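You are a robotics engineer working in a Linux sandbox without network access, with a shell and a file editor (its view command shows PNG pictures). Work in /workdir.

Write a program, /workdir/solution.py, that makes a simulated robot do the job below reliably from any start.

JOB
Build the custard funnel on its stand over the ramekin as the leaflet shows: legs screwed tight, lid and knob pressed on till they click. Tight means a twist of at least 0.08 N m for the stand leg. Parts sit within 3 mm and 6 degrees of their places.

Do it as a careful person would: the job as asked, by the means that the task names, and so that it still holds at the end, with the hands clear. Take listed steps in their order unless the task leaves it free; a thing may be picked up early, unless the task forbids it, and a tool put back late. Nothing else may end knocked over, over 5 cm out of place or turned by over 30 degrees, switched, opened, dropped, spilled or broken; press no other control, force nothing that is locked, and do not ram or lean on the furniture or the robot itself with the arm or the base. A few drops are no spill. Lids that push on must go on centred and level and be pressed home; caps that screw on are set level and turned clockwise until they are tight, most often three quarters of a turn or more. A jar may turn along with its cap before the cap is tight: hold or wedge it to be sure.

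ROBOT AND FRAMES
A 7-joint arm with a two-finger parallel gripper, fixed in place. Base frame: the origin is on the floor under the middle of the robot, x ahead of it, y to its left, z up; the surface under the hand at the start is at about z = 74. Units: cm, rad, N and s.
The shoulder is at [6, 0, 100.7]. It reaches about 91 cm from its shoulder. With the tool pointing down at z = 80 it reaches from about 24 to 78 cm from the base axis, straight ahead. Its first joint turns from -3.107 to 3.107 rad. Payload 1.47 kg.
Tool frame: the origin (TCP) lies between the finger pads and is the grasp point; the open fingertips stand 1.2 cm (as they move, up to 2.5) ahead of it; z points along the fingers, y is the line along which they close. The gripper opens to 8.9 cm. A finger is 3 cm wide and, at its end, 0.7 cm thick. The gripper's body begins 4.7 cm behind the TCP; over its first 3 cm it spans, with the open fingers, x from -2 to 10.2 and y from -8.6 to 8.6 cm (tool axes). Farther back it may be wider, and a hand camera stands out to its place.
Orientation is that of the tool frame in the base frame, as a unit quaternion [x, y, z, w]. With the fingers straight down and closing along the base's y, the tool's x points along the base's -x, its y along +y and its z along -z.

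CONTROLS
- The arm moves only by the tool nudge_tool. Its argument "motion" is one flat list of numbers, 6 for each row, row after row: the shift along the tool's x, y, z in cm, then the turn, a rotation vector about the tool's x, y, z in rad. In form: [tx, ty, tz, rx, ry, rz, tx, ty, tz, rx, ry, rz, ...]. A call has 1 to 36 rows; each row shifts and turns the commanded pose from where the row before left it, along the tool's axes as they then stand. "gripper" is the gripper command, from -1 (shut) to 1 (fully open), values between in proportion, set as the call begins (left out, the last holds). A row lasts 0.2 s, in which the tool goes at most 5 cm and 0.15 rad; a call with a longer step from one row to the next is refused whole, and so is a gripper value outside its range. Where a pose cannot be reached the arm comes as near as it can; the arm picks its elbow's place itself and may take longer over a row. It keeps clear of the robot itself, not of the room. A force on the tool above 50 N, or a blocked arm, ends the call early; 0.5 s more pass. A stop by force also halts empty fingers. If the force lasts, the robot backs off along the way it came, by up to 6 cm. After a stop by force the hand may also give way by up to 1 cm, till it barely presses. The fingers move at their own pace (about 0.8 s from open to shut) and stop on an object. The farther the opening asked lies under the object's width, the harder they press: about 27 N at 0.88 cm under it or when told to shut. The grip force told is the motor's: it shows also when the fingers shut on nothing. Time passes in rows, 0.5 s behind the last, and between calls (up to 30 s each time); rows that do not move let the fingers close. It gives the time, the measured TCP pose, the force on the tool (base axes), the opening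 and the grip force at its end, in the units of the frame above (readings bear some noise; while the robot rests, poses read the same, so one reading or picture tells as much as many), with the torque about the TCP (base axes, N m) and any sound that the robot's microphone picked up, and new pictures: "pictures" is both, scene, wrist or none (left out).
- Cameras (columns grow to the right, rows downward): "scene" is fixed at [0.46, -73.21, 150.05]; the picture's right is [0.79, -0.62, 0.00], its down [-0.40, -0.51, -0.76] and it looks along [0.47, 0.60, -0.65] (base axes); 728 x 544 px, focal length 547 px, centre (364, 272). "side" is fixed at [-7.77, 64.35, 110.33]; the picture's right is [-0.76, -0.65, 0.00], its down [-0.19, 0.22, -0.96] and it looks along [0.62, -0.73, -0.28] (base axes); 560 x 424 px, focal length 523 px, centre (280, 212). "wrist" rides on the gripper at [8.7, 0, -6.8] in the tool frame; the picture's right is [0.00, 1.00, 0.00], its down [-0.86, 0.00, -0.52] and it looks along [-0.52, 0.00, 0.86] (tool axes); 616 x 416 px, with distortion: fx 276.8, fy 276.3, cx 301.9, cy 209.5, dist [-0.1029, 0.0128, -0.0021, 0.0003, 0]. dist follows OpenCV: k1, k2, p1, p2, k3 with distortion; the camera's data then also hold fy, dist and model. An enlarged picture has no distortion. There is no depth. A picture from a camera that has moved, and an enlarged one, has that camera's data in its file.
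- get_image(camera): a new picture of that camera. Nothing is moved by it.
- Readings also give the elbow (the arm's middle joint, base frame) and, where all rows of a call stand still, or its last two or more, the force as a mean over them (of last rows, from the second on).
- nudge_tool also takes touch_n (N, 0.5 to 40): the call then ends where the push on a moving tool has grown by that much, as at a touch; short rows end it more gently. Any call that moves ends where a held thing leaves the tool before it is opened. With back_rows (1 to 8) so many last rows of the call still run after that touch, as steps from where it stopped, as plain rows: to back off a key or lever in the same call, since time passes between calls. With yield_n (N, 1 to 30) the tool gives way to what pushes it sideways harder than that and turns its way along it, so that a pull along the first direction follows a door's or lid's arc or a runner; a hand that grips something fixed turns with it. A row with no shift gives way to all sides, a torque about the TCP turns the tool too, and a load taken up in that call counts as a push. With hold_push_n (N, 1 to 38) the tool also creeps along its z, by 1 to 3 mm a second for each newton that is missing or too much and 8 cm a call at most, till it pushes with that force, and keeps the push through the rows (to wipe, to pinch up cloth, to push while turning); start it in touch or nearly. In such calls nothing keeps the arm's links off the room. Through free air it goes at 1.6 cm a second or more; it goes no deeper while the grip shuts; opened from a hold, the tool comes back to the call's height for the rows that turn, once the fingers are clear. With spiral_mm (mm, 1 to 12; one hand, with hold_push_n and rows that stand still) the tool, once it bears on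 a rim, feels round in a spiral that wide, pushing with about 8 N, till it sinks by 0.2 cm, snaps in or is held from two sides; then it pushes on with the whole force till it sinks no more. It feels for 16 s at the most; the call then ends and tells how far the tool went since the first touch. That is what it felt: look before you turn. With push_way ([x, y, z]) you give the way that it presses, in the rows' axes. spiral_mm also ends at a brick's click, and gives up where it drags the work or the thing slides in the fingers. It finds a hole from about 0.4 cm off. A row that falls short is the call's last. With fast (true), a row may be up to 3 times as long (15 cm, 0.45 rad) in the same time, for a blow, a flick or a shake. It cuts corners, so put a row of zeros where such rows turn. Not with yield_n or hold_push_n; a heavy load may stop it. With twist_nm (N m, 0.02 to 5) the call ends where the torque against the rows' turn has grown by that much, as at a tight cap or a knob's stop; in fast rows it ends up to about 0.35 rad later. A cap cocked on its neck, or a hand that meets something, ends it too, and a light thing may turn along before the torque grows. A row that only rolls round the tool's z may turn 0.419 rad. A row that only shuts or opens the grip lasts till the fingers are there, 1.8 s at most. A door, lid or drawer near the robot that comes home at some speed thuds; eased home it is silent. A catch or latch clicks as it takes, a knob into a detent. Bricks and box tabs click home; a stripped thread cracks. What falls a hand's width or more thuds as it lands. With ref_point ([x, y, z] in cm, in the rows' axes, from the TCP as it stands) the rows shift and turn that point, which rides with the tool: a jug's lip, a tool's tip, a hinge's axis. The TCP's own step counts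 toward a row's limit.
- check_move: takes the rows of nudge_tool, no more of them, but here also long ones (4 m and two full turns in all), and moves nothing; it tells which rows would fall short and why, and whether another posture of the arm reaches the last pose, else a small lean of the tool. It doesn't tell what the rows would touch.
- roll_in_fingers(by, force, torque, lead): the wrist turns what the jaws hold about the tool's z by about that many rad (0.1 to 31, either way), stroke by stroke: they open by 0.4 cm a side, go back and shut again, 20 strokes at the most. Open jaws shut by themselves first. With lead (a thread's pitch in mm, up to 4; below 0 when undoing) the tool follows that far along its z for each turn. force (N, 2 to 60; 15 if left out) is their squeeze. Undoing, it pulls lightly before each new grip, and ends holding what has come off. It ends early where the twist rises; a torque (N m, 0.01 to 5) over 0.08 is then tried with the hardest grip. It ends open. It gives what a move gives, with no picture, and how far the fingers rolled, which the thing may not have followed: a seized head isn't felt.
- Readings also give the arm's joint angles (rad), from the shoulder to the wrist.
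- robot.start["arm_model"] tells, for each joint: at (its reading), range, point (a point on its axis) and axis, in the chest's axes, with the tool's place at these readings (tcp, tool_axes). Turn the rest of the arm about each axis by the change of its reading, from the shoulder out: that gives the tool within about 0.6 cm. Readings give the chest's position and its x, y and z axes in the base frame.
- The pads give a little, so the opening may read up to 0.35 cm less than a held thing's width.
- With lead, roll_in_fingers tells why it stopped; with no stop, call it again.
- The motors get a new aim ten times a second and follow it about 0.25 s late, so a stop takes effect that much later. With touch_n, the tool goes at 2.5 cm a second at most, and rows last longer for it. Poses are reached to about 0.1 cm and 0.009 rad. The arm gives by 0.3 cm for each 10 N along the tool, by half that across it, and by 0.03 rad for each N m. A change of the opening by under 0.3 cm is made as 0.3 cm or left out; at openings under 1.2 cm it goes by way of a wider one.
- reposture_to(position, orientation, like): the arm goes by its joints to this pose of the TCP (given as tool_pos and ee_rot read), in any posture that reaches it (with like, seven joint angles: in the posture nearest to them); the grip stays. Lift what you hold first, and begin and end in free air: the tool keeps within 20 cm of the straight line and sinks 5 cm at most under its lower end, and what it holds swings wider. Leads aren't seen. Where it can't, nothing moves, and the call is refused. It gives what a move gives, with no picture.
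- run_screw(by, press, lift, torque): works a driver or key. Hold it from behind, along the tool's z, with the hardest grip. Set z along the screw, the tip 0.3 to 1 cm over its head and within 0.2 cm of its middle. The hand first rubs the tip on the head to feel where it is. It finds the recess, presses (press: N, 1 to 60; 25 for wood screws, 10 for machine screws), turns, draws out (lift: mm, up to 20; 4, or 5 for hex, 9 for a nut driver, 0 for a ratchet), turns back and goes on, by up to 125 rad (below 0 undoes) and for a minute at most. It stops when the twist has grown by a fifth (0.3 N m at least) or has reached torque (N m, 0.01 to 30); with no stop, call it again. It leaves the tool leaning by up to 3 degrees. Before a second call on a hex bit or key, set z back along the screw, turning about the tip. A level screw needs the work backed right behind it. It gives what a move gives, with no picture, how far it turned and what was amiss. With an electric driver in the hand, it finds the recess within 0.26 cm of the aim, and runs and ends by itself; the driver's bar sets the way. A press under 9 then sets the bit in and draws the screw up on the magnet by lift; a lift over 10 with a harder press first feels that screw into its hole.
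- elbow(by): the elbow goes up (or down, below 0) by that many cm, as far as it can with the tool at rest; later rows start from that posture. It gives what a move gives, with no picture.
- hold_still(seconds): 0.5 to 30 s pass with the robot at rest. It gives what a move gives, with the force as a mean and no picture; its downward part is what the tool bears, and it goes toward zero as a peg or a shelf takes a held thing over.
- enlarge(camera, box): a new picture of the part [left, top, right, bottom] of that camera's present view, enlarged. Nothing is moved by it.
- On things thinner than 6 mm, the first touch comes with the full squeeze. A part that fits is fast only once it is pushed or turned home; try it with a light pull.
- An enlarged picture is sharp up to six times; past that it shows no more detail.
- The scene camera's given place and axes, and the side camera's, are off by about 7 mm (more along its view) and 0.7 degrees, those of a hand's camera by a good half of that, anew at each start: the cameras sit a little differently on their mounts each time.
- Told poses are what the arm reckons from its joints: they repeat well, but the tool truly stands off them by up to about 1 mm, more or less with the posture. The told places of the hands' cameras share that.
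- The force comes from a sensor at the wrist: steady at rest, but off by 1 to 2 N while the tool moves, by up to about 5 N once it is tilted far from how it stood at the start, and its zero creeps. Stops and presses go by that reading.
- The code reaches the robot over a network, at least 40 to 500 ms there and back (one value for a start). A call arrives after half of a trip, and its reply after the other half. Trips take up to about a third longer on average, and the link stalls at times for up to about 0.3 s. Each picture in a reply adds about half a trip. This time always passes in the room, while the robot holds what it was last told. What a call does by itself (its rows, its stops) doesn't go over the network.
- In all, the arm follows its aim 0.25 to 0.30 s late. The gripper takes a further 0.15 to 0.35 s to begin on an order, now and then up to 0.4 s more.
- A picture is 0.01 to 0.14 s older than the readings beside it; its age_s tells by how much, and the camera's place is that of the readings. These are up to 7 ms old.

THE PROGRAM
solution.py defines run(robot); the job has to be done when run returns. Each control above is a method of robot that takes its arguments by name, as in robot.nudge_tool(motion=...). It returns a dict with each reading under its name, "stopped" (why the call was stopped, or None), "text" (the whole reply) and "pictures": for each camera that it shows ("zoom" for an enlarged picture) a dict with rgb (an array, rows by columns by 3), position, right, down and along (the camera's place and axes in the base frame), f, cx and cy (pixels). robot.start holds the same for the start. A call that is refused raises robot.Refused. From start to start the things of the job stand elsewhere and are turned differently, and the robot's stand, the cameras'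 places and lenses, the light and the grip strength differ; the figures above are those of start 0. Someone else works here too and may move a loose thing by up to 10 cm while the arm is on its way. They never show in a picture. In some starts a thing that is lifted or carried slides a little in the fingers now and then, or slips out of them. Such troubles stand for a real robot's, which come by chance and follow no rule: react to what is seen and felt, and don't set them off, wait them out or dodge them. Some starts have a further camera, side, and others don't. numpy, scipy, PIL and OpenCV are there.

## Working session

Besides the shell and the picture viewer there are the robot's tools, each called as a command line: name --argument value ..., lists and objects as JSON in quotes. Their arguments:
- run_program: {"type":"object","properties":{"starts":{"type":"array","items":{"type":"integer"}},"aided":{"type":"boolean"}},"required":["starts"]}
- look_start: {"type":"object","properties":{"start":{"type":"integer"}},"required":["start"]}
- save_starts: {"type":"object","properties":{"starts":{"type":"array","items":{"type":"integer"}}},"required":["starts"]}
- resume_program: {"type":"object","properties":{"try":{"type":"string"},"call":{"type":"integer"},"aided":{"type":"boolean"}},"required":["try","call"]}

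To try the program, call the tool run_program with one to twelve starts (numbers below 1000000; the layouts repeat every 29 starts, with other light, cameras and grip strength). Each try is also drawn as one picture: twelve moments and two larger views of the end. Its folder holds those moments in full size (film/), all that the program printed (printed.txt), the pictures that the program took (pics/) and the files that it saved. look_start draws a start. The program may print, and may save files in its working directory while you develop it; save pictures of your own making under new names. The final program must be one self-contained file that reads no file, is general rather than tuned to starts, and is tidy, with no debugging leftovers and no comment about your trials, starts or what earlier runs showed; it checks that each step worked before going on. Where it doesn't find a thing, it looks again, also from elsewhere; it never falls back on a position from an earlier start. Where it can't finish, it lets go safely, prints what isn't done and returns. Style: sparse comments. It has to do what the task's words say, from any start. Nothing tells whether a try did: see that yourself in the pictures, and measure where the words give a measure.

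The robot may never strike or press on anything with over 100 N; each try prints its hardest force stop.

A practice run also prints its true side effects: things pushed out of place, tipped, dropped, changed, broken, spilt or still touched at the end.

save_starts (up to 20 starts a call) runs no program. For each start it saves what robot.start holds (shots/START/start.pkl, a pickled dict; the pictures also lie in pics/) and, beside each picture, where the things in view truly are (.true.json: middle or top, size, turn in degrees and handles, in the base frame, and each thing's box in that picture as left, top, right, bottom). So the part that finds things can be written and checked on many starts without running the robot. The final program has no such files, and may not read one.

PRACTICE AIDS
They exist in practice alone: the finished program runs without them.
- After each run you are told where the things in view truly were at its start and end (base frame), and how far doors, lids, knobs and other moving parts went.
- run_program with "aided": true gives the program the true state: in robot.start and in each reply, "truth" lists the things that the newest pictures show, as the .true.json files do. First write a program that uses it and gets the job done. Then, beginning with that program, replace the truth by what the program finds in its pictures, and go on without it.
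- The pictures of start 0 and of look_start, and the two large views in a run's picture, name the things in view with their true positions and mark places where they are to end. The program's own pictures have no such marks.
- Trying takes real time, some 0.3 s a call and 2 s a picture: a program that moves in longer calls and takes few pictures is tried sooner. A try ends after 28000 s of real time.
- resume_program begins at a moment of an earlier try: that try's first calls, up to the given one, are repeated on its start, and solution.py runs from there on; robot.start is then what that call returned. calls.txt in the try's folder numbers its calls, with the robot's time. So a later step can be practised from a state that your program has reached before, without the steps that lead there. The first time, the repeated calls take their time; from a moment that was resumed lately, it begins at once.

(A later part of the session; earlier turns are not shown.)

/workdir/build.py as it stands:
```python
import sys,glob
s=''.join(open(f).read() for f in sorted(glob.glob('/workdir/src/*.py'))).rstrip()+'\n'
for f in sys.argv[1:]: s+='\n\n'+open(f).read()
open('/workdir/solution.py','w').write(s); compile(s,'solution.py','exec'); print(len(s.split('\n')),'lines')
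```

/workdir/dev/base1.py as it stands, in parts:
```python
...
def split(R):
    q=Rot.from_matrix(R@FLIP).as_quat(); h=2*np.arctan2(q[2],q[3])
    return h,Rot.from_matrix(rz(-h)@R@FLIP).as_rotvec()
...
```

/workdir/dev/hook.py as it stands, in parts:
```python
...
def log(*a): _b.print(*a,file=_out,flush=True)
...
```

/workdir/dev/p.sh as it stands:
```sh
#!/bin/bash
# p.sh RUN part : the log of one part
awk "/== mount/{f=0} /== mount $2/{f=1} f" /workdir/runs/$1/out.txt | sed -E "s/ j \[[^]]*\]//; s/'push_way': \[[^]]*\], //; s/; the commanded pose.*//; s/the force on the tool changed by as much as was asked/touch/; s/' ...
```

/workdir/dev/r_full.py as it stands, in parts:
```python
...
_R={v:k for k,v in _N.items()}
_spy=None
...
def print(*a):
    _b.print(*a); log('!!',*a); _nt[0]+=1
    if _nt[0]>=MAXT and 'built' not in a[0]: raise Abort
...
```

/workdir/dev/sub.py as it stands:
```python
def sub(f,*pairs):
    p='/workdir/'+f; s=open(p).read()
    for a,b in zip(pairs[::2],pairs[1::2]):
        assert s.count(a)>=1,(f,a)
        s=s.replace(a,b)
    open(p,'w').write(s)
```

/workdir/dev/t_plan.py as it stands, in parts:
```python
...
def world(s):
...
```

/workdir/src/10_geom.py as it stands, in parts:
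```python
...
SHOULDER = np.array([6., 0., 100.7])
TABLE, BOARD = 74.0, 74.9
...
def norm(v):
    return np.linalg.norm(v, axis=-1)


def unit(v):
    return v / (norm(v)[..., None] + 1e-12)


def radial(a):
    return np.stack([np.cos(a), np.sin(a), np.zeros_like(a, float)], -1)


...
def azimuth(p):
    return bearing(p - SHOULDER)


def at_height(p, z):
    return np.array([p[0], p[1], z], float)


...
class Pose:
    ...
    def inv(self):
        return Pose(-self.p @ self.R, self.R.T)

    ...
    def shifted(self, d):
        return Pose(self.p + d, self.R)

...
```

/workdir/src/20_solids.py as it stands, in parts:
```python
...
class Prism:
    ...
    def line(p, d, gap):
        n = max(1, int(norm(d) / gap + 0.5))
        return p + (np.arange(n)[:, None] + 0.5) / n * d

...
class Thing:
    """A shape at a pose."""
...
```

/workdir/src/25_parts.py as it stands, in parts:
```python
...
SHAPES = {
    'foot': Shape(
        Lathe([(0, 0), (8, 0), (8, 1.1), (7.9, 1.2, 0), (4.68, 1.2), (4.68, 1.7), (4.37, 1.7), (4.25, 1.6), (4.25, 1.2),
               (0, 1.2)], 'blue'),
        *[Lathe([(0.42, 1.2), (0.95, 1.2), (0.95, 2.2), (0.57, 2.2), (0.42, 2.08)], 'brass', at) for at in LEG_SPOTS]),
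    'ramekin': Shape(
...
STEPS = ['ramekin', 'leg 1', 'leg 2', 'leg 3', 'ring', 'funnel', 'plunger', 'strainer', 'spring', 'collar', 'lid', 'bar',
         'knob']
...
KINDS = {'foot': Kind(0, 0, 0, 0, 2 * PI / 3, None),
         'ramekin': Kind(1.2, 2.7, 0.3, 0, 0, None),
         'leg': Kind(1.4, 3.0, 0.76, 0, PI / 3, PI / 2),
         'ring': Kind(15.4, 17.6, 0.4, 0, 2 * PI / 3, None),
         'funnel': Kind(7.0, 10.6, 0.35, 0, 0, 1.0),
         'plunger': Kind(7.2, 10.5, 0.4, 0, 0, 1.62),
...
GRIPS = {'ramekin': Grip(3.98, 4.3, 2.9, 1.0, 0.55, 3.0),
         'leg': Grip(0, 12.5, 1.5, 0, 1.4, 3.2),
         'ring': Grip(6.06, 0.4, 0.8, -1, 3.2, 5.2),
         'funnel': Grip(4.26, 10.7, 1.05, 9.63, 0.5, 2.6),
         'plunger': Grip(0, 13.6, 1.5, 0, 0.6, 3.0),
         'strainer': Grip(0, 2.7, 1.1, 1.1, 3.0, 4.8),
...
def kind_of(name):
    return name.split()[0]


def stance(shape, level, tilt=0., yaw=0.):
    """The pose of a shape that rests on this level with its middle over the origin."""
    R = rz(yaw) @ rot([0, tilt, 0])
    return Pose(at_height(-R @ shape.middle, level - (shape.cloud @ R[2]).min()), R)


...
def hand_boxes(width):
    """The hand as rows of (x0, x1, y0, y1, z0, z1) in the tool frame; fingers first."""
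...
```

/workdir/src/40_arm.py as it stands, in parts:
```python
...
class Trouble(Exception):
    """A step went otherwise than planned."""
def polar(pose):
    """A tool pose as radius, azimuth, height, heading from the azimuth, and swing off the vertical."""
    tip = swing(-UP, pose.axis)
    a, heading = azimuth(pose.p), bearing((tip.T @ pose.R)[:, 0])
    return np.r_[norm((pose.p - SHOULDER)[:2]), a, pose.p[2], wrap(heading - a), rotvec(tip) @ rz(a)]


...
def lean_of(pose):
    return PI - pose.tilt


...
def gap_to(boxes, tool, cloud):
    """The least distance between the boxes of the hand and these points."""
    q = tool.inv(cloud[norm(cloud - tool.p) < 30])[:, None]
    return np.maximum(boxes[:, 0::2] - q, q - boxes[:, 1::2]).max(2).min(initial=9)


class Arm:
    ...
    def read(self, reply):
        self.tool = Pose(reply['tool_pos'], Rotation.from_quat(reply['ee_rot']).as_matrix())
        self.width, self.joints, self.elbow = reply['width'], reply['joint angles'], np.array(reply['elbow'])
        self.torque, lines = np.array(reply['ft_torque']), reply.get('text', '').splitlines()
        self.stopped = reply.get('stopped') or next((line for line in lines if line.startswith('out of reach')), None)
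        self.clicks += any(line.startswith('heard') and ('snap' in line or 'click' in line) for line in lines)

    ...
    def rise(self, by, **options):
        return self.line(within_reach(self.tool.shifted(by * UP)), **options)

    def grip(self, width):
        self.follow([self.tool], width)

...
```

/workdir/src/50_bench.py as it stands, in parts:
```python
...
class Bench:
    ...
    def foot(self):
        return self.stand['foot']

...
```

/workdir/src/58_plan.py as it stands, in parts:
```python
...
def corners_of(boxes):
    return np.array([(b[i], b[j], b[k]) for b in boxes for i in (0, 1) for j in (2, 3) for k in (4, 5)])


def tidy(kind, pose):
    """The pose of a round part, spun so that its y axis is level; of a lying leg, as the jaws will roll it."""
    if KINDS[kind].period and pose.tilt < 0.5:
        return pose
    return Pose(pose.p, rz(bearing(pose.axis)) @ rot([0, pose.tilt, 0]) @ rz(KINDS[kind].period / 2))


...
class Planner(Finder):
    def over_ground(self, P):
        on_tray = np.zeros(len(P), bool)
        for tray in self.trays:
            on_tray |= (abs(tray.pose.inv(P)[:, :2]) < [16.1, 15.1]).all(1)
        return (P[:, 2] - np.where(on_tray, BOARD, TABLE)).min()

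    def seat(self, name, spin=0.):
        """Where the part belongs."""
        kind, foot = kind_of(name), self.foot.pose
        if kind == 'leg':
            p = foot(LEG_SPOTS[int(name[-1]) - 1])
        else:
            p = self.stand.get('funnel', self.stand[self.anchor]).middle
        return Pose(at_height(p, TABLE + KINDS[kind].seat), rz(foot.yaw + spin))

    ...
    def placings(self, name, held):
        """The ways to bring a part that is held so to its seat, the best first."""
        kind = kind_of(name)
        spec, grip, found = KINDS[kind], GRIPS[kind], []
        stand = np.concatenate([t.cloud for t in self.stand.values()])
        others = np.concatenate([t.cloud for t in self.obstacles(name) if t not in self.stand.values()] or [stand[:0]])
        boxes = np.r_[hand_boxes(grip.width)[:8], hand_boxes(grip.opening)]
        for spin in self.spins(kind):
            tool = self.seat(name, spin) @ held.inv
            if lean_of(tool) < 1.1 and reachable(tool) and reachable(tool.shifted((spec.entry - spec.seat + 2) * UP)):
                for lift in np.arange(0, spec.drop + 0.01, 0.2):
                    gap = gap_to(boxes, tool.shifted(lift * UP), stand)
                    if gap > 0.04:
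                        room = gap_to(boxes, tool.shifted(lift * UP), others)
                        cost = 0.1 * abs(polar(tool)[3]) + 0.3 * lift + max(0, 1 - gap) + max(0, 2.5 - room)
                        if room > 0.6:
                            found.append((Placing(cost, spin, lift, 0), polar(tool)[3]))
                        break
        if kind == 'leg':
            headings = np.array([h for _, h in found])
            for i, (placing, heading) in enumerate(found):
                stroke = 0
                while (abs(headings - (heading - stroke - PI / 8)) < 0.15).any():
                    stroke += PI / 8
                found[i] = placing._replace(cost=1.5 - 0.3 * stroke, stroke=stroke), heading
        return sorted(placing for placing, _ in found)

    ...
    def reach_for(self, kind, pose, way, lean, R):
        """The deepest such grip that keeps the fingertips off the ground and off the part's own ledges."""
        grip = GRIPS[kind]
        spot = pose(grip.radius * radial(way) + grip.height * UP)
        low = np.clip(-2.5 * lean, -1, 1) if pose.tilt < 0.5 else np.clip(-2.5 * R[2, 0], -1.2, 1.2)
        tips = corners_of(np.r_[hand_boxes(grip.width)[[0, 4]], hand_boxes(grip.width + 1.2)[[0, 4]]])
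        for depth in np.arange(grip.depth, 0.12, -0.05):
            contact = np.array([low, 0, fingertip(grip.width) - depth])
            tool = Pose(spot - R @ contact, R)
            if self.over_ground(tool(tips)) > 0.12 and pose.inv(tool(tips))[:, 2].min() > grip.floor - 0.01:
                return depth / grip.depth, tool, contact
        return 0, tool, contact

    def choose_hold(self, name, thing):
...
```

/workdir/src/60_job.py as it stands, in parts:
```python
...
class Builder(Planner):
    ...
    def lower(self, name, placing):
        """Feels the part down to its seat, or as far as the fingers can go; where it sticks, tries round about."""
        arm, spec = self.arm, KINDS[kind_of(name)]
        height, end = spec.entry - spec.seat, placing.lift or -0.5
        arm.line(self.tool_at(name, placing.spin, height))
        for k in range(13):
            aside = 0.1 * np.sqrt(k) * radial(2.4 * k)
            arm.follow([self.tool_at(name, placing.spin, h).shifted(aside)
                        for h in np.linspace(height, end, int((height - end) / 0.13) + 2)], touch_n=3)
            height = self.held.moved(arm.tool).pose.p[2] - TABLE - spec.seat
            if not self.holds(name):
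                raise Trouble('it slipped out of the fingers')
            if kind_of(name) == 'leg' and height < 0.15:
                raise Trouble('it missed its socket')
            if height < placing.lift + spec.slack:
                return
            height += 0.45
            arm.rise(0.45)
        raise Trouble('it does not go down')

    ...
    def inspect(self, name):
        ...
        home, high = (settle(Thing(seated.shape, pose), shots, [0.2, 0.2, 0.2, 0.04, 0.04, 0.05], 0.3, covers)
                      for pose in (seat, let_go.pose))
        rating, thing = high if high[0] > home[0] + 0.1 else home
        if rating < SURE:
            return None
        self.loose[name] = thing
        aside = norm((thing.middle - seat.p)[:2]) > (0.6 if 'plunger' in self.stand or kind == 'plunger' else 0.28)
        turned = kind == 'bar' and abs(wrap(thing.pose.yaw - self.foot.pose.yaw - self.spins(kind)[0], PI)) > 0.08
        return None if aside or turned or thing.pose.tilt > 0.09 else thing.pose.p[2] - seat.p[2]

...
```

View /workdir/start0/pics/000_scene.png

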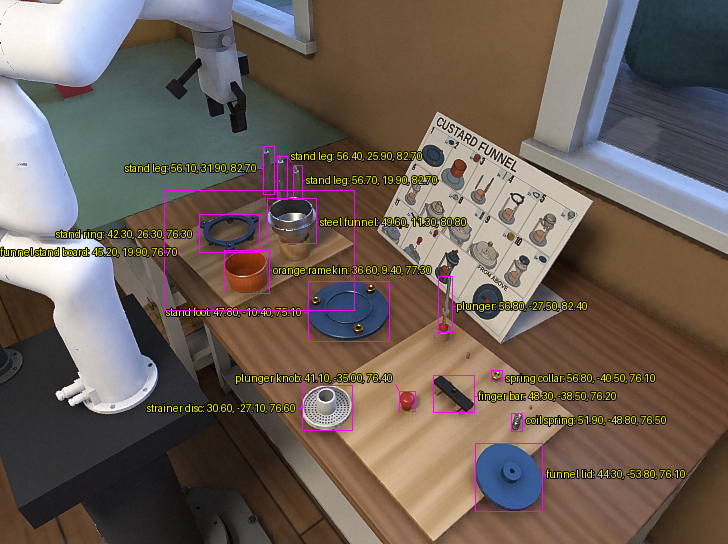

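```bash
cd /workdir; cat summ.py | head -40; dev/p.sh 023_start72 bar | head -80
```

```text
import pickle, json, glob
for s in range(20):
    d=pickle.load(open(f'shots/{s}/start.pkl','rb'))
    th={}
    for c in d['pictures']:
        for t in json.load(open(f'shots/{s}/pics/000_{c}.true.json'))['things']:
            th[(t['name'],tuple(t['centre']))]=t
    print('START',s,d['tool_pos'],d['ee_rot'],list(d['pictures']),d['chest position'], d['pictures']['scene']['position'])
    print('   '+'; '.join(f"{t['name'].split()[-1]} {t['centre']} y{t['yaw']:.0f}"+(f" T{t['tilt']}" if t['tilt'] else '') for k,t in sorted(th.items())))
== mount bar call 384
 #385 t815.3 n9 {g1.0} [69.29 12.65 85.93] F [0.6 -0.2 0.2] Mz 0.0 w 8.88 
 #387 t817.3 n6 {g1.0} [70.42 0.26 85.98] F [0.5 -0.1 0.2] Mz 0.0 w 8.88 
 settle bar 0.67 [73.38 6.77 76.16] by [0. -0.03 -0.04] err [0.08 -0.03 -0.04] tilt 1.4/0
 settle bar 0.66 [73.38 6.77 76.17] by [0. -0.03 -0.03] err [0.08 -0.03 -0.03] tilt 1.8/0
 settle bar 0.34 [70.9 8.91 76.21] by [-0.23 0.11 0.01] err [-2.4 2.11 0.01] tilt 4.1/0
 settle bar 0.66 [73.38 6.78 76.17] by [0. 0. 0.01] err [0.08 -0.02 -0.03] tilt 2.0/0
 > examine bar 0 
 > choose_hold bar cost 1.33 lean 0.00 head -0.81 open 3.6 contact [-0. 0. 1.54]
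 #389 t821.3 n9 {g-0.19} [73.41 6.66 80.53] F [0.5 0. 0.3] Mz 0.01 w 3.56 
 settle bar 0.70 [73.32 6.85 76.17] by [-0.06 0.07 0.] err [0.02 0.05 -0.03] tilt 0.0/0
 #391 t824.2 n11 {'touch_n': 4} [73.31 6.94 77.73] F [0.3 -0.2 0.1] Mz 0.01 w 3.56 
 #392 t825.6 n1 {g-1.0} [73.31 6.94 77.75] F [0.4 -0.1 0.2] Mz 0.01 w 1.8 
 #393 t826.4 n1 [73.29 6.94 78.06] F [0.4 -0.3 0.1] Mz 0.01 w 1.8 
 #394 t830.0 n15 {'touch_n': 6} [73.32 6.8 82.85] F [0.3 -0.3 -0.1] Mz 0.0 w 1.8 
 > fetch bar 
 #395 t834.6 n19 [51.42 27.24 102.02] F [0.3 -0.2 0.2] Mz 0.0 w 1.8 
 > track_stand True 0.55 [51.58 27.33 89.87] 42.1 err [0.07 -0.05 0.07] tilt 0.4/0
 > check_grip bar by [0.06 0.01 0.01] err [0.02 0.1 -0.04] tilt 0.5/0
 #398 t837.2 n7 {'touch_n': 5} [51.43 27.33 99.93] F [0.7 -0.3 0.1] Mz 0.01 w 1.8 
 > track_stand True 0.55 [51.57 27.33 89.87] 42.1 err [0.06 -0.05 0.07] tilt 0.4/0
 > check_grip bar by [0.01 0.03 0.04] err [0.04 0.02 0.01] tilt 0.3/0
 > line_up bar 0 [1.23 1.57 0.6 0.]
 #401 t838.5 n1 [51.37 27.36 98.97] F [0.2 -0.2 0.4] Mz 0.0 w 1.8 
 #402 t843.1 n20 {'touch_n': 3} [51.46 27.27 96.47] F [0.4 -0.2 0.5] Mz 0.0 w 1.8 
 > lower bar 
 #403 t844.5 n1 {g-0.19} [51.46 27.27 96.47] F [0.5 -0.2 0.4] Mz 0.0 w 3.56 
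 #404 t845.6 n2 [51.44 27.27 100.41] F [0.7 -0.4 0.1] Mz 0.0 w 3.56 
 #405 t849.1 n14 {g1.0} [45.06 29.79 101.94] F [0.7 -0.1 0.3] Mz 0.0 w 8.88 
 #407 t850.9 n5 {g1.0} [50.57 20.41 101.87] F [0.8 -0.2 0.4] Mz 0.0 w 8.88 
 > track_stand 0.5 True 0.45 [51.62 27.28 89.87] 42.2 err [0.11 -0.1 0.07] tilt 0.4/0
 settle funnel 0.55 [51.47 27.2 86.59] by [-0.05 -0.03 0.] err [0.07 -0.1 -0.01] tilt 0.7/0
 settle plunger 0.30 [51.56 27.18 88.68] by [-0. 0. 0.] err [0.16 -0.12 0.08] tilt 0.5/0
 settle bar 0.52 [51.64 27.23 94.39] by [0.17 0.02 -0.01] err [0.14 -0.07 -0.01] tilt 6.5/0
 settle bar 0.53 [51.65 27.23 94.41] by [0.08 -0.04 -0.54] err [0.15 -0.07 0.01] tilt 6.4/0
 > inspect bar None
!! bar: it is not in its place
 #409 t853.4 n7 [50.54 20.34 108.02] F [0.5 -0.1 0.4] Mz 0.0 w 8.88 
 #410 t854.4 n2 {g1.0} [51.83 19.99 104.1] F [0.5 -0.2 0.3] Mz 0.01 w 8.88 
 #412 t856.4 n6 {g1.0} [45.3 30.91 104.13] F [0.6 -0.3 0.6] Mz 0.0 w 8.88 
 settle bar 0.63 [51.64 27.28 94.46] by [-0. 0.05 0.07] err [0.14 -0.02 0.06] tilt 1.5/0
 settle bar 0.63 [51.64 27.28 94.45] by [-0. 0. -0.01] err [0.14 -0.02 0.05] tilt 1.5/0
 > examine bar 0 
 > choose_hold bar cost 1.73 lean 0.00 head -1.34 open 3.6 contact [-0. 0. 1.54]
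 #414 t862.1 n14 {g-0.19} [51.62 27.19 98.89] F [0.4 -0.1 0.4] Mz -0.01 w 3.56 
 settle bar 0.70 [51.57 27.33 94.45] by [-0.06 0.05 -0.] err [0.07 0.03 0.05] tilt 0.0/0
 #416 t865.1 n11 {'touch_n': 4} [51.61 27.38 96.02] F [0.3 0. 0.3] Mz 0.01 w 3.56 
 #417 t866.5 n1 {g-1.0} [51.57 27.35 96.02] F [-0.5 -1.1 0.9] Mz 0.01 w 2.44 
!! bar: the fingers missed it
 #418 t867.9 n1 {g-0.19} [51.57 27.36 96.02] F [0.7 -0.4 0.4] Mz 0.0 w 3.56 
 #419 t870.4 n9 [51.62 27.32 105.02] F [0.5 -0.2 0.2] Mz 0.01 w 3.56 
 #420 t873.7 n13 {g1.0} [45.3 30.81 104.2] F [0.8 -0.2 0.5] Mz 0.0 w 8.88 
 #422 t875.6 n6 {g1.0} [51.92 20.05 104.18] F [0.4 -0.1 0.2] Mz 0.0 w 8.88 
 settle bar 0.64 [51.77 27.38 94.44] by [0.14 0.1 -0.01] err [0.07 -0.02 0.04] tilt 1.7/0
 settle bar 0.63 [51.77 27.38 94.44] by [0. 0. 0.] err [0.07 -0.02 0.04] tilt 1.6/0
 > examine bar 0 
 > choose_hold bar cost 1.96 lean 0.00 head -1.34 open 3.6 contact [-0. 0. 1.54]
 #424 t881.7 n14 {g-0.19} [51.75 27.35 98.92] F [0.6 -0.1 0.2] Mz 0.01 w 3.56 
 settle bar 0.68 [51.73 27.4 94.44] by [-0.04 0.02 -0.] err [0.03 0. 0.04] tilt 0.0/0
 #426 t884.6 n11 {'touch_n': 4} [51.74 27.44 96.] F [0.5 -0.1 0.2] Mz 0.01 w 3.56 
 #427 t885.9 n1 {g-1.0} [51.7 27.39 96.01] F [-1.6 -2. 0.8] Mz 0.01 w 2.44 
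!! bar: the fingers missed it
 #428 t887.1 n1 {g-0.19} [51.74 27.39 95.95] F [0.4 -0.2 0.3] Mz 0.01 w 3.56 
 #429 t889.5 n9 [51.75 27.44 104.91] F [0.4 -0.4 0.2] Mz 0.01 w 3.56 
 #430 t892.8 n13 {g1.0} [45.51 30.94 104.23] F [0.7 -0.5 0.2] Mz 0.0 w 8.84 
 #432 t894.7 n6 {g1.0} [51.94 20.17 104.19] F [0.5 -0.3 0.1] Mz 0.0 w 8.84 
 settle bar 0.64 [51.86 27.46 94.48] by [0.08 0.08 0.04] err [0.06 -0.04 0.08] tilt 1.7/0
 settle bar 0.64 [51.85 27.46 94.47] by [-0. -0. -0.01] err [0.05 -0.04 0.07] tilt 1.7/0
 > examine bar 0 
 > choose_hold bar cost 2.14 lean 0.00 head -1.34 open 3.6 contact [-0. 0. 1.54]
 #434 t900.9 n14 {g-0.19} [51.85 27.44 98.91] F [0.5 -0.3 0.2] Mz 0.0 w 3.6 
 settle bar 0.68 [51.83 27.45 94.47] by [-0.03 -0.01 -0.] err [0.03 -0.05 0.07] tilt 0.0/0
 #436 t903.8 n11 {'touch_n': 4} [51.85 27.45 95.95] F [0.5 -0.4 0.2] Mz 0.01 w 3.6 
 #437 t905.0 n1 {g-1.0} [51.74 27.36 95.97] F [-2. -2.1 1.4] Mz 0.01 w 2.44 
!! bar: the fingers missed it
 #438 t906.1 n1 {g-0.19} [51.79 27.46 95.98] F [0.6 -0.3 0.4] Mz 0.01 w 3.56 
 #439 t908.5 n9 [51.78 27.47 105.02] F [0.5 0.1 0.1] Mz 0.0 w 3.56 
 #440 t911.8 n13 {g1.0} [45.59 31. 104.23] F [0.5 -0.1 0.3] Mz 0.01 w 8.88 
 #442 t913.7 n6 {g1.0} [52.03 20.18 104.21] F [0.4 -0.2 0.2] Mz 0.01 w 8.88 
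 settle bar 0.61 [51.87 27.46 94.5] by [0.02 0. 0.03] err [0.07 -0.04 0.1] tilt 1.6/0
```

```bash
cd /workdir && cat > /tmp/e.py <<'EOF'
exec(open('dev/sub.py').read())
sub('src/60_job.py',
"""        return None if aside or turned or thing.pose.tilt > 0.09 else thing.pose.p[2] - seat.p[2]""",
"""        askew = thing.shape.size > 8 and thing.pose.tilt > 0.09
        return None if aside or turned or askew else thing.pose.p[2] - seat.p[2]""",
"""        for k in range(13):
            aside = 0.1 * np.sqrt(k) * radial(2.4 * k)""",
"""        for k in range(20):
            aside = 0.08 * np.sqrt(k) * radial(2.4 * k)""")
sub('src/58_plan.py',
'''"""The deepest such grip that keeps the fingertips off the ground and off the part's own ledges."""''',
'''"""The deepest such grip that keeps the fingertips off the ground, the stand and the part's own ledges."""''',
"""        tips = corners_of(np.r_[hand_boxes(grip.width)[[0, 4]], hand_boxes(grip.width + 1.2)[[0, 4]]])
""",
"""        pads, stand = np.r_[hand_boxes(grip.width)[[0, 4]], hand_boxes(grip.width + 1.2)[[0, 4]]], self.stand_cloud()
        tips, stand = corners_of(pads), stand[norm(stand - spot) < 5]
""",
"""            if self.over_ground(tool(tips)) > 0.12 and pose.inv(tool(tips))[:, 2].min() > grip.floor - 0.01:
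""",
"""            if (self.over_ground(tool(tips)) > 0.12 and pose.inv(tool(tips))[:, 2].min() > grip.floor - 0.01
                    and gap_to(pads, tool, stand) > 0.05):
""",
"""        stand = np.concatenate([t.cloud for t in self.stand.values()])
""",
"""        stand = self.stand_cloud()
""",
"""    def seat(self, name, spin=0.):""",
"""    def stand_cloud(self):
        return np.concatenate([t.cloud for t in self.stand.values()])

    def seat(self, name, spin=0.):""")
EOF
python3 /tmp/e.py; python3 build.py; cat dev/t_plan.py; cat dev/t_state.py; cat dev/load.py
```

```text
1581 lines
exec(open('/workdir/dev/load.py').read())
import time
def world(s):
    T=shot_truth(s); b=Planner.__new__(Planner); b.loose={}; b.stand={}; b.holders={}; b.trays=[]; b.held=None; b.leaflet=None
    for n,ts in T.items():
        if 'board' in n: t=ts[0]; b.trays.append(Thing(TRAY,Pose([*t['centre'][:2],TABLE],rz(np.radians(t['yaw']+90)))))
        elif 'leaflet' in n:
            t=ts[0]; y=np.radians(t['yaw']+90); R=rz(y)@rot([0,0.533,0]); b.leaflet=Thing(LEAFLET,Pose(at_height(np.array(t['centre'])-R@[0,0,15.5],TABLE),R))
        elif n in NAMES:
            k=NAMES[n]
            for i,t in enumerate(ts):
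                name=k+(' %d'%(i+1) if k=='leg' else ''); p=tpose(t)
                if t['tilt']>30: p=stance(SHAPES[k],TABLE,np.radians(t['tilt']),np.radians(t['yaw']+LY)).shifted(at_height(t['centre'],0))
                elif t['tilt']>3: p=Pose(at_height(p.p,74.9),p.R)
                (b.stand if k=='foot' else b.loose)[name]=Thing(SHAPES[k],p)
                if k in HOLDERS: b.holders[name]=Thing(HOLDERS[k],p)
    return b
LY=90
for s in map(int,sys.argv[1:]):
    b=world(s); out=[]; t0=time.time()
    for name in STEPS:
        if name not in b.loose: out.append(name+' ?'); spin=0
        else:
            try:
                h=b.choose_hold(name,b.loose[name]); p=b.placings(name,h.tool.inv@b.loose[name].pose)[0]; spin=p.spin
                if lean_of(h.tool)>0.05 or h.cost>1.3 or len(sys.argv)==2: out.append('%s c%.1f l%.1f o%.1f d%.1f lift%.1f st%.1f'%(name,h.cost,lean_of(h.tool),h.opening,fingertip(GRIPS[kind_of(name)].width)-h.contact[2],p.lift,p.stroke))
            except Trouble as e: out.append(name+' FAIL'); spin=0
            del b.loose[name]
        b.stand[name]=Thing(SHAPES[kind_of(name)],b.seat(name,spin))
    print(s,'%.0fs'%(time.time()-t0),' | '.join(out),flush=True)
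exec(open('/workdir/dev/load.py').read())
import time
def bench(run,key):
    d=pickle.load(open(f'/workdir/runs/{run}/states.pkl','rb'))[key]
    s=Planner.__new__(Planner); s.held=None
    Q=lambda p:Pose(p[0],rot(p[1]))
    s.trays=[Thing(TRAY,Q(p)) for p in d['trays']]; s.leaflet=d['leaflet'] and Thing(LEAFLET,Q(d['leaflet']))
    s.loose={n:Thing(SHAPES[kind_of(n)],Q(p)) for n,p in d['loose'].items()}; s.stand={n:Thing(SHAPES[kind_of(n)],Q(p)) for n,p in d['stand'].items()}
    s.holders={n:Thing(HOLDERS[kind_of(n)],Q(p)) for n,p in d['holders'].items()}
    return s
def upto(b,last):
    for name in STEPS:
        if name==last: break
        b.loose.pop(name,None); b.stand[name]=Thing(SHAPES[kind_of(name)],b.seat(name,0))
if __name__=='__main__':
  for run,name in (('018_start3','spring'),('018_start8','knob')):
    b=bench(run,name); upto(b,name); print(b.foot.middle, {n:t.middle for n,t in b.loose.items()},[ (t.middle,np.degrees(t.pose.yaw)) for t in b.trays])
    try:
        h=b.choose_hold(name,b.loose[name]); print(h.cost,lean_of(h.tool),polar(h.tool),h.opening,h.contact); print(b.placings(name,h.tool.inv@tidy(name,b.loose[name].pose))[:2])
    except Trouble as e: print(e)
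import sys, glob, json, pickle, os
for _f in sorted(glob.glob('/workdir/src/*.py')):
    exec(compile(open(_f).read(),_f,'exec'))
np.set_printoptions(precision=3,suppress=True,linewidth=200)
from PIL import Image
def loadpic(path):
    d=json.load(open(path+'.json')); d={k:(np.array(v) if isinstance(v,list) else v) for k,v in d.items()}
    d['rgb']=np.array(Image.open(path+'.png').convert('RGB')); return d
def montage(ims,cols,out='/workdir/pics/m.png',scale=1):
    ims=[cv2.resize(i,None,fx=scale,fy=scale,interpolation=cv2.INTER_AREA) if scale!=1 else i for i in ims]
    h=max(i.shape[0] for i in ims); w=max(i.shape[1] for i in ims); rows=(len(ims)+cols-1)//cols
    W=np.zeros((h*rows,w*cols,3),np.uint8)
    for k,i in enumerate(ims): W[k//cols*h:k//cols*h+i.shape[0],k%cols*w:k%cols*w+i.shape[1]]=i
    Image.fromarray(W).save(out)
def draw(shot,things,im=None,col=(0,255,0),covers=(),k=1):
    im=cv2.resize(shot.rgb,None,fx=k,fy=k,interpolation=cv2.INTER_CUBIC) if im is None else im
    if not isinstance(things,list): things=[things]
    for t in things:
        P,T,_=shot.outline([t],covers)
        for u,v in (shot.project(P)+0.5)*k-0.5: cv2.circle(im,(int(round(u*4)),int(round(v*4))),2,col,-1,cv2.LINE_AA,2)
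    return im
NAMES={'stand foot':'foot','orange ramekin':'ramekin','stand ring':'ring','steel funnel':'funnel','plunger':'plunger','strainer disc':'strainer','coil spring':'spring','spring collar':'collar','finger bar':'bar','stand leg':'leg','funnel lid':'lid','plunger knob':'knob'}
def tpose(t):
    n=NAMES[t['name']]; y=np.radians(t['yaw']); p=np.array([*t['centre'][:2],t['foot_top_z'][0]])
    if n in('foot','ring'): y+=PI/2
    if n=='ring': p=p-0.93*radial(y)
    return Pose(p,rz(y))
def shot_truth(s):
    T={}
    for f in glob.glob(f'/workdir/shots/{s}/pics/*.true.json'):
        d=json.load(open(f)); d=d if isinstance(d,list) else d.get('things',d)
        for t in d:
            if not any(np.allclose(u['centre'],t['centre']) for u in T.get(t['name'],[])): T.setdefault(t['name'],[]).append(t)
    return T
def loadrun(d):
    d='/workdir/runs/'+d; R=pickle.load(open(d+'/log.pkl','rb'))
    fs=[f[:-4] for f in sorted(glob.glob(d+'/pics/*.png'),key=lambda f:int(os.path.basename(f).split('_')[0])) if not os.path.basename(f).startswith('000_')]
    fs=fs[len(fs)-len(R):]
    for r,f in zip(R,fs): r['file']=f; r['tool']=Pose(r['p'],Rotation.from_quat(r['q']).as_matrix())
    return R
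def recshot(r,fix=Pose()):
    if 'pic' not in r: r['pic']=loadpic(r['file'])
    f=Thing(Shape(*[box(*b) for b in hand_boxes(r['w'])[:9]+0.06*np.array([-1,1]*3)]),r['tool'])
    return Shot(r['pic'],fix,[f]) if r['cam']=='wrist' else Shot(r['pic'])
```

```bash
cd /workdir && cat > dev/t_lie.py <<'EOF'
import sys
src=open('/workdir/dev/t_plan.py').read().split("for s in map")[0]; exec(src)
from multiprocessing import Pool
def job(a):
    s,name,turn=a
    b=world(s); kind=kind_of(name)
    for n in STEPS:
        if n==name: break
        b.loose.pop(n,None); b.stand[n]=Thing(SHAPES[kind_of(n)],b.seat(n,0))
    tray=min(b.trays,key=lambda t:norm(t.middle-b.loose[name].middle))
    spot=tray.pose([-6,0,0]); 
    for n in list(b.loose):
        if n!=name and norm((b.loose[n].middle-spot)[:2])<12: del b.loose[n]
    pose=stance(SHAPES[kind],BOARD,KINDS[kind].lying,azimuth(spot)+turn).shifted(at_height(spot,0))
    b.loose[name]=th=Thing(SHAPES[kind],pose); t0=time.time()
    try:
        h=b.choose_hold(name,th); held=h.tool.inv@tidy(kind,pose); p=b.placings(name,held)
        return '%s %s turn %.1f r %.0f foot r %.0f: cost %.1f lean %.2f head %.2f contact %s -> %s %.0fs'%(s,name,turn,polar(h.tool)[0],norm((b.foot.middle-SHOULDER)[:2]),h.cost,lean_of(h.tool),polar(h.tool)[3],h.contact,(np.array(p[0]),'%.2f'%lean_of(b.seat(name,p[0].spin)@held.inv)) if p else 'REGRIP',time.time()-t0)
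    except Trouble as e: return '%s %s turn %.1f FAIL'%(s,name,turn)
name=sys.argv[1]
with Pool(8) as P:
    for r in P.imap(job,[(s,name,t) for s in map(int,sys.argv[2:]) for t in (0,1.57,3.14,-1.57)]): print(r,flush=True)
EOF
nproc; export OMP_NUM_THREADS=1; timeout 550 python3 dev/t_lie.py plunger 0 1 5
```

```text
2
0 plunger turn 0.0 FAIL
0 plunger turn 1.6 FAIL
0 plunger turn 3.1 r 32 foot r 43: cost 8.1 lean 0.02 head -0.00 contact [-0.05   0.     2.362] -> REGRIP 0s
0 plunger turn -1.6 r 39 foot r 43: cost 8.2 lean 0.02 head -1.41 contact [0.05  0.    2.362] -> REGRIP 0s
1 plunger turn 0.0 FAIL
1 plunger turn 1.6 FAIL
1 plunger turn 3.1 r 50 foot r 50: cost 8.1 lean 0.02 head -0.00 contact [-0.05   0.     2.362] -> REGRIP 0s
1 plunger turn -1.6 r 56 foot r 50: cost 8.2 lean 0.02 head -1.46 contact [0.05  0.    2.362] -> REGRIP 0s
5 plunger turn 0.0 r 51 foot r 34: cost 8.9 lean 0.02 head 0.00 contact [0.05  0.    2.362] -> REGRIP 0s
5 plunger turn 1.6 r 45 foot r 34: cost 8.2 lean 0.02 head 1.43 contact [0.05  0.    2.362] -> REGRIP 0s
5 plunger turn 3.1 r 39 foot r 34: cost 8.1 lean 0.02 head -0.00 contact [-0.05   0.     2.362] -> REGRIP 0s
5 plunger turn -1.6 r 45 foot r 34: cost 8.2 lean 0.02 head -1.43 contact [0.05  0.    2.362] -> REGRIP 0s
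```

```bash
cd /workdir && for r in runs/02[0-3]* runs/019* runs/018*; do if grep -q '^!!' $r/out.txt 2>/dev/null; then echo "$r: $(grep '^!!' $r/out.txt | cut -c4-60 | tr '\n' '|')"; fi; done
```

```text
runs/020_start30: bar: the way was cut short: stopped in row 15: the held t|bar: the way was cut short: stopped in row 10: the held t|bar: it does not go down|bar: it does not go down|bar: it does not go down|bar: it does not go down|bar: it does not go down|
runs/020_start45: The funnel is built.|
runs/020_start48: leg 1: it does not go down|leg 2: it does not go down|leg 3: it does not go down|ring: the way was cut short: stopped in row 6: the held t|lid: the way was cut short: stopped in row 8: the held th|The funnel is built.|
runs/020_start58: The funnel is built.|
runs/020_start60: The funnel is built.|
runs/020_start62: ramekin: the fingers missed it|ramekin: the fingers missed it|ramekin: the way was cut short: stopped in row 1: the arm|ramekin: the way was cut short: stopped in row 1: the arm|ramekin: the way was cut short: stopped in row 1: the arm|ramekin: the fingers missed it|ramekin: the fingers missed it|
runs/020_start63: ring: the way was cut short: stopped in row 6: the held t|strainer: it does not go down|The funnel is built.|
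runs/020_start64: ramekin: the fingers missed it|ramekin: the fingers missed it|ring: it does not go down|The funnel is built.|
runs/020_start65: leg 1: the thread did not take|leg 1: the thread did not take|leg 1: the thread did not take|leg 1: the thread did not take|leg 1: the thread did not take|leg 1: the thread did not take|leg 1: the thread did not take|
runs/020_start68: ramekin: it is no longer where it was|strainer: it did not come up|spring: it does not go down|spring: it does not go down|spring: it does not go down|spring: it does not go down|spring: it does not go down|
runs/020_start69: strainer: it does not go down|The funnel is built.|
runs/020_start70: plunger: it did not come up|The funnel is built.|
runs/022_start30: The funnel is built.|
runs/022_start62: The funnel is built.|
runs/022_start64: The funnel is built.|
runs/022_start65: leg 1: the thread did not take|leg 1: the thread did not take|leg 1: the thread did not take|leg 1: the thread did not take|leg 1: the thread did not take|leg 1: the thread did not take|leg 1: the thread did not take|
runs/022_start68: The funnel is built.|
runs/022_start69: ring: the way was cut short: stopped in row 5: the held t|ring: it slipped out of the fingers|ring: it does not go down|The funnel is built.|
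runs/023_start44: The funnel is built.|
runs/023_start46: The funnel is built.|
runs/023_start47: The funnel is built.|
runs/023_start65: The funnel is built.|
runs/023_start71: The funnel is built.|
runs/023_start72: bar: it is not in its place|bar: the fingers missed it|bar: the fingers missed it|bar: the fingers missed it|bar: the fingers missed it|bar: the fingers missed it|bar: the fingers missed it|
runs/023_start87: The funnel is built.|
runs/023_start88: The funnel is built.|
runs/023_start90: spring: the fingers met something|The funnel is built.|
runs/023_start92: The funnel is built.|
runs/023_start95: The funnel is built.|
runs/023_start96: strainer: it does not go down|The funnel is built.|
runs/019_start30: leg 2: it does not go down|leg 2: it does not go down|leg 2: it does not go down|leg 2: it does not go down|leg 2: it does not go down|leg 2: it does not go down|leg 2: it does not go down|
runs/019_start32: spring: the fingers met something|The funnel is built.|
runs/019_start37: The funnel is built.|
runs/019_start38: The funnel is built.|
runs/019_start42: The funnel is built.|
runs/019_start43: The funnel is built.|
runs/019_start45: leg 1: it does not go down|leg 1: it does not go down|leg 1: it does not go down|leg 1: it does not go down|leg 1: it does not go down|leg 1: it does not go down|leg 1: it does not go down|
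runs/019_start48: leg 1: it does not go down|leg 1: it does not go down|leg 1: it does not go down|leg 1: it does not go down|leg 1: it does not go down|leg 3: it does not go down|leg 3: it does not go down|
```

```bash
cd /workdir && for r in runs/02[0-3]*; do grep -H -B3 -A1 -E "^!!.*(slipped|did not come up|cut short)" $r/out.txt 2>/dev/null | sed -E "s/ j \[[^]]*\]//; s/ +/ /g; s/runs\///; s/\/out.txt//" | cut -c1-210; done | head -90
```

```text
020_start30- #393 t912.0 n15 {'touch_n': 6} [61.31 21.01 83.5 ] F [0.2 0.5 0.1] Mz -0.01 w 1.79 
020_start30- > fetch bar cpu 1.2
020_start30- #394 t915.7 n34 [ 55.26 27.29 102.78] F [0.3 0.3 0.5] Mz -0.01 w 0.0 ['heard: thud', 'stopped in row 15: the held thing left the tool; the commanded pose is now the measured one']
020_start30:!! bar: the way was cut short: stopped in row 15: the held thing left the tool; the commanded pose is now the measured one
020_start30- #395 t917.3 n1 {'gripper': -0.1910112359550562} [ 55.21 27.31 102.77] F [0.8 0.1 0.7] Mz -0.01 w 3.59 ['mean force: [0.73, 0.07, 0.69]']
--
020_start30- #406 t936.8 n15 {'touch_n': 6} [56.76 25.95 82.83] F [0.5 0.2 0.2] Mz 0.0 w 1.79 
020_start30- > fetch bar cpu 1.2
020_start30- #407 t939.3 n17 [ 53.84 28.63 102.67] F [0.1 0.1 0.9] Mz -0.01 w 0.0 ['heard: thud', 'stopped in row 10: the held thing left the tool; the commanded pose is now the measured one']
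020_start30:!! bar: the way was cut short: stopped in row 10: the held thing left the tool; the commanded pose is now the measured one
020_start30- #408 t940.9 n1 {'gripper': -0.1910112359550562} [ 53.88 28.62 102.72] F [0.6 0.2 0.7] Mz -0.01 w 3.59 ['mean force: [0.62, 0.18, 0.68]']
020_start48- #318 t775.9 n15 {'touch_n': 6} [18.39 47.05 83.3 ] F [-0.4 0.1 -1.1] Mz -0.01 w 3.31 
020_start48- > fetch ring cpu 1.9
020_start48- #319 t777.8 n19 [18.36 47.17 96.18] F [-0.8 0.3 0.1] Mz 0.01 w 0.0 ['stopped in row 6: the held thing left the tool; the commanded pose is now the measured one']
020_start48:!! ring: the way was cut short: stopped in row 6: the held thing left the tool; the commanded pose is now the measured one
020_start48- #320 t779.7 n1 {'gripper': 0.1685393258426966} [18.35 47.19 96.22] F [-0.3 0.2 -0.1] Mz -0.01 w 5.15 ['mean force: [-0.53, 0.28, -0.11]']
--
020_start48- #486 t1153.7 n15 {'touch_n': 6} [74.67 -8.87 83.75] F [-0.7 -0.1 0. ] Mz -0.03 w 2.6 
020_start48- > fetch lid cpu 1.1
020_start48- #487 t1156.3 n23 [ 70.42 -8.33 102.63] F [-0.7 -0.1 0.2] Mz -0.02 w 0.0 ['heard: thud', 'stopped in row 8: the held thing left the tool; the commanded pose is now the measured one']
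020_start48:!! lid: the way was cut short: stopped in row 8: the held thing left the tool; the commanded pose is now the measured one
020_start48- #488 t1158.2 n1 {'gripper': -0.011235955056179692} [ 70.41 -8.33 102.63] F [-0.8 -0.2 0.5] Mz -0.03 w 4.39 ['mean force: [-0.67, -0.03, 0.4]']
020_start62- > examine ramekin 0 cpu 0.6
020_start62- > choose_hold ramekin cost 0.18 lean 0.00 head -0.43 open 3.0 contact [-0. 0. -0.39] cpu 1.7
020_start62- #48 t94.5 n6 {'gripper': -0.3258426966292135} [22.58 -7.4 97.19] F [0. 0.5 0.6] Mz -0.03 w 8.32 ['stops so far: 1', "stopped in row 1: the arm was blocked (arm near the robot's body); the commanded
020_start62:!! ramekin: the way was cut short: stopped in row 1: the arm was blocked (arm near the robot's body); the commanded pose is now the measured one
020_start62- #49 t95.4 n9 [22.58 -7.41 97.2 ] F [ 0.4 -0.1 0.4] Mz -0.01 w 2.96 ['stops so far: 2', "stopped in row 2: the arm was blocked (arm near the robot's body); the commanded pose is now the measured one
--
020_start62- > examine ramekin 0 cpu 0.6
020_start62- > choose_hold ramekin cost 0.17 lean 0.00 head -0.33 open 3.0 contact [-0. 0. -0.39] cpu 1.4
020_start62- #54 t100.9 n6 {'gripper': -0.3258426966292135} [22.59 -7.37 97.28] F [0.4 0.8 0.4] Mz -0.04 w 7.31 ['stops so far: 3', "stopped in row 1: the arm was blocked (arm near the robot's body); the comman
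020_start62:!! ramekin: the way was cut short: stopped in row 1: the arm was blocked (arm near the robot's body); the commanded pose is now the measured one
020_start62- #55 t101.6 n9 [22.55 -7.36 97.16] F [0. 0.5 0.2] Mz -0.03 w 3.04 ['stops so far: 4', "stopped in row 1: the arm was blocked (arm near the robot's body); the commanded pose is now the measured one"]
--
020_start62- > examine ramekin 0 cpu 0.7
020_start62- > choose_hold ramekin cost 0.19 lean 0.00 head 0.31 open 3.0 contact [-0. 0. -0.39] cpu 1.6
020_start62- #60 t107.3 n12 {'gripper': -0.3258426966292135} [22.55 -7.37 97.16] F [0. 0.5 0.2] Mz -0.03 w 8.47 ['stops so far: 5', "stopped in row 1: the arm was blocked (arm near the robot's body); the comman
020_start62:!! ramekin: the way was cut short: stopped in row 1: the arm was blocked (arm near the robot's body); the commanded pose is now the measured one
020_start62- #61 t108.1 n9 [22.55 -7.37 97.16] F [0. 0.4 0.3] Mz -0.02 w 2.96 ['stops so far: 6', "stopped in row 1: the arm was blocked (arm near the robot's body); the commanded pose is now the measured one"]
020_start63- #216 t557.0 n15 {'touch_n': 6} [33.6 35.17 83.31] F [ 0. 0.2 -0.6] Mz -0.01 w 3.33 
020_start63- > fetch ring cpu 2.0
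020_start63- #217 t558.9 n19 [33.53 35.18 96. ] F [0.3 0.1 0. ] Mz -0.01 w 0.0 ['stopped in row 6: the held thing left the tool; the commanded pose is now the measured one']
020_start63:!! ring: the way was cut short: stopped in row 6: the held thing left the tool; the commanded pose is now the measured one
020_start63- #218 t560.5 n1 {'gripper': 0.1685393258426966} [33.52 35.18 96. ] F [0.2 0.3 0.4] Mz -0.01 w 5.25 ['mean force: [0.31, 0.25, 0.33]']
020_start68- #302 t654.5 n1 [ 40.29 -36.15 79.38] F [-0.5 -0.1 -0.4] Mz 0.01 w 2.89 
020_start68- #303 t657.3 n15 {'touch_n': 6} [ 40.29 -36.26 82.44] F [-0.3 -0.4 0. ] Mz 0.0 w 0.0 ['stopped in row 12: the held thing left the tool; the commanded pose is now the measured one']
020_start68- #304 t659.0 n1 {'gripper': 0.0786516853932584} [ 40.32 -36.26 82.45] F [-0.1 -0.3 -0.1] Mz 0.0 w 4.79 ['mean force: [-0.26, -0.12, -0.18]']
020_start68:!! strainer: it did not come up
020_start68- #305 t661.4 n9 [ 40.31 -36.26 91.46] F [-0.3 0. -0.1] Mz 0.01 w 4.79 
020_start70- #263 t664.5 n1 [ 51.81 -32.59 89.88] F [-0.6 -0.5 -0.1] Mz 0.0 w 0.6 
020_start70- #264 t667.9 n15 {'touch_n': 6} [ 51.75 -32.68 93.81] F [-0.2 -0.3 0.2] Mz 0.01 w 0.0 ['stopped in row 14: the held thing left the tool; the commanded pose is now the measured one']
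020_start70- #265 t669.6 n1 {'gripper': -0.3258426966292135} [ 51.76 -32.68 93.82] F [-0.3 -0.3 0.3] Mz 0.01 w 2.99 ['mean force: [-0.28, -0.3, 0.25]']
020_start70:!! plunger: it did not come up
020_start70- #266 t672.3 n9 [ 51.72 -32.7 102.79] F [-0.2 -0.4 0.5] Mz 0.01 w 2.99 
022_start69- #218 t525.8 n15 {'touch_n': 6} [34.3 30.13 83.25] F [-0.6 0. -1.6] Mz 0.0 w 3.32 
022_start69- > fetch ring cpu 1.6
022_start69- #219 t527.4 n19 [34.3 30.06 95.77] F [-0.4 0.1 -0.2] Mz 0.01 w 2.12 ['stopped in row 5: the held thing left the tool; the commanded pose is now the measured one']
022_start69:!! ring: the way was cut short: stopped in row 5: the held thing left the tool; the commanded pose is now the measured one
022_start69- #220 t529.9 n9 [ 34.31 30.06 104.83] F [-0.3 0.4 0. ] Mz 0.0 w 0.0 
022_start69- #221 t535.1 n22 [ 46.75 -12.08 96.59] F [-0.2 0.1 -0.1] Mz 0.01 w 0.0 
022_start69- > track_stand True 0.62 [41.15 -9.8 75.1 ] 98.0 err [ 0.05 -0. 0. ] tilt 0.0/0 cpu 0.1
022_start69:!! ring: it slipped out of the fingers
022_start69- #223 t537.1 n1 {'gripper': 0.1685393258426966} [ 46.73 -12.11 96.59] F [-0.4 0.2 0. ] Mz 0.01 w 5.16 ['mean force: [-0.37, 0.06, -0.06]']
```

```bash
cd /workdir && cat dev/resume.py; cat dev/show.py; cat dev/o.sh; grep '== mount' runs/023_start44/out.txt; ls runs/023_start44 | head; grep -l 'lean 0\.[3-9]' runs/0*/out.txt | head -20
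```

```text
import sys,pickle,subprocess
run,name=sys.argv[1],sys.argv[2]
d=pickle.load(open(f'/workdir/runs/{run}/states.pkl','rb'))[name]
calls=[l for l in open(f'/workdir/runs/{run}/calls.txt')]
open('/tmp/res.py','w').write('RESUME=%r\n'%d+('ONLY=%r\n'%sys.argv[3].split(',') if len(sys.argv)>3 else ''))
subprocess.run(['python3','build.py','dev/hook.py','dev/r_full.py','/tmp/res.py'])
print('my n',d['n'],'lines',len(calls))
# show.py RUN id_from id_to [name] : montage of logged pictures, prints the truth of one thing
exec(open('/workdir/dev/load.py').read())
R=loadrun(sys.argv[1]); a,b=int(sys.argv[2]),int(sys.argv[3]); ims=[]
for r in R:
    if a<=int(r['id'].split('_')[0])<=b:
        im=loadpic(r['file'])['rgb'].copy(); cv2.putText(im,r['id']+' '+r['tag'],(5,20),0,0.6,(255,255,0),2); ims.append(im)
        if len(sys.argv)>4: print(r['id'],r['tag'],[(t['centre'],t['yaw'],t['tilt'],t['foot_top_z']) for t in r['truth'] or [] if NAMES.get(t['name'])==sys.argv[4]])
montage(ims[:12],3 if len(ims)>4 else 2,scale=0.66 if len(ims)>4 else 1)
#!/bin/bash
# compact log view: o.sh RUN from to
sed -n "${2:-1},${3:-\$}p" /workdir/runs/$1/out.txt | sed -E "s/ j \[[^]]*\]//; s/'push_way': \[[^]]*\], //; s/; the commanded pose.*//; s/the force on the tool changed by as much as was asked/touch/; s/'gripper': (-?[0-9]\.[0-9]{1,2})[0-9]*/g\1/; s/ +/ /g; s/\[ /[/g; s/ \]/]/g" | cut -c1-${W:-190}
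== mount ramekin call 23
== mount leg 1 call 47
== mount leg 2 call 100
== mount leg 3 call 153
== mount ring call 206
== mount funnel call 230
== mount plunger call 254
== mount strainer call 278
== mount spring call 305
== mount collar call 330
== mount lid call 354
== mount bar call 381
== mount knob call 405
calls.txt
film
film.png
log.pkl
out.txt
pics
printed.txt
solution.py
states.pkl
runs/014_start0/out.txt
runs/019_start30/out.txt
runs/019_start32/out.txt
runs/019_start37/out.txt
runs/019_start38/out.txt
runs/019_start42/out.txt
runs/019_start43/out.txt
runs/020_start30/out.txt
runs/020_start48/out.txt
runs/022_start30/out.txt
runs/023_start44/out.txt
runs/023_start46/out.txt
runs/023_start71/out.txt
runs/023_start72/out.txt
runs/023_start88/out.txt
runs/023_start90/out.txt
runs/023_start95/out.txt
runs/023_start96/out.txt
```

```bash
cd /workdir && cat > dev/inject.py <<'EOF'
# ---- dev: fault injection (drops)
MAXT=22; DROP=None; SHARE=0.5
_dl=Builder.deliver; _rng=[]; _done=set()
def _deliver(s,name,attempt):
    if not _rng: _rng.append(np.random.default_rng(int(abs(sum(_spy.start['tool_pos']))*100)))
    r=_rng[0]
    if name not in _done:
        _done.add(name)
        if (name in DROP if DROP else r.random()<SHARE):
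            arm=s.arm; h=r.uniform(2,14); to=unit(at_height(s.foot.middle-arm.tool.p,0))
            arm.rise(h)
            if h>8: arm.line(arm.tool.shifted(r.uniform(0,5)*to))
            log('@@ drop',name,'h %.1f'%h)
            arm.grip(GRIPS[kind_of(name)].opening); arm.grip(0); _spy.get_image(camera='scene')
            log('@@ now',[(t['centre'],t['tilt']) for t in _spy.T.get(_R[kind_of(name)],[])])
            raise Trouble('dropped (injected)')
    return _dl(s,name,attempt)
Builder.deliver=_deliver
EOF
python3 build.py dev/hook.py dev/r_full.py dev/inject.py
```

```text
1696 lines
```

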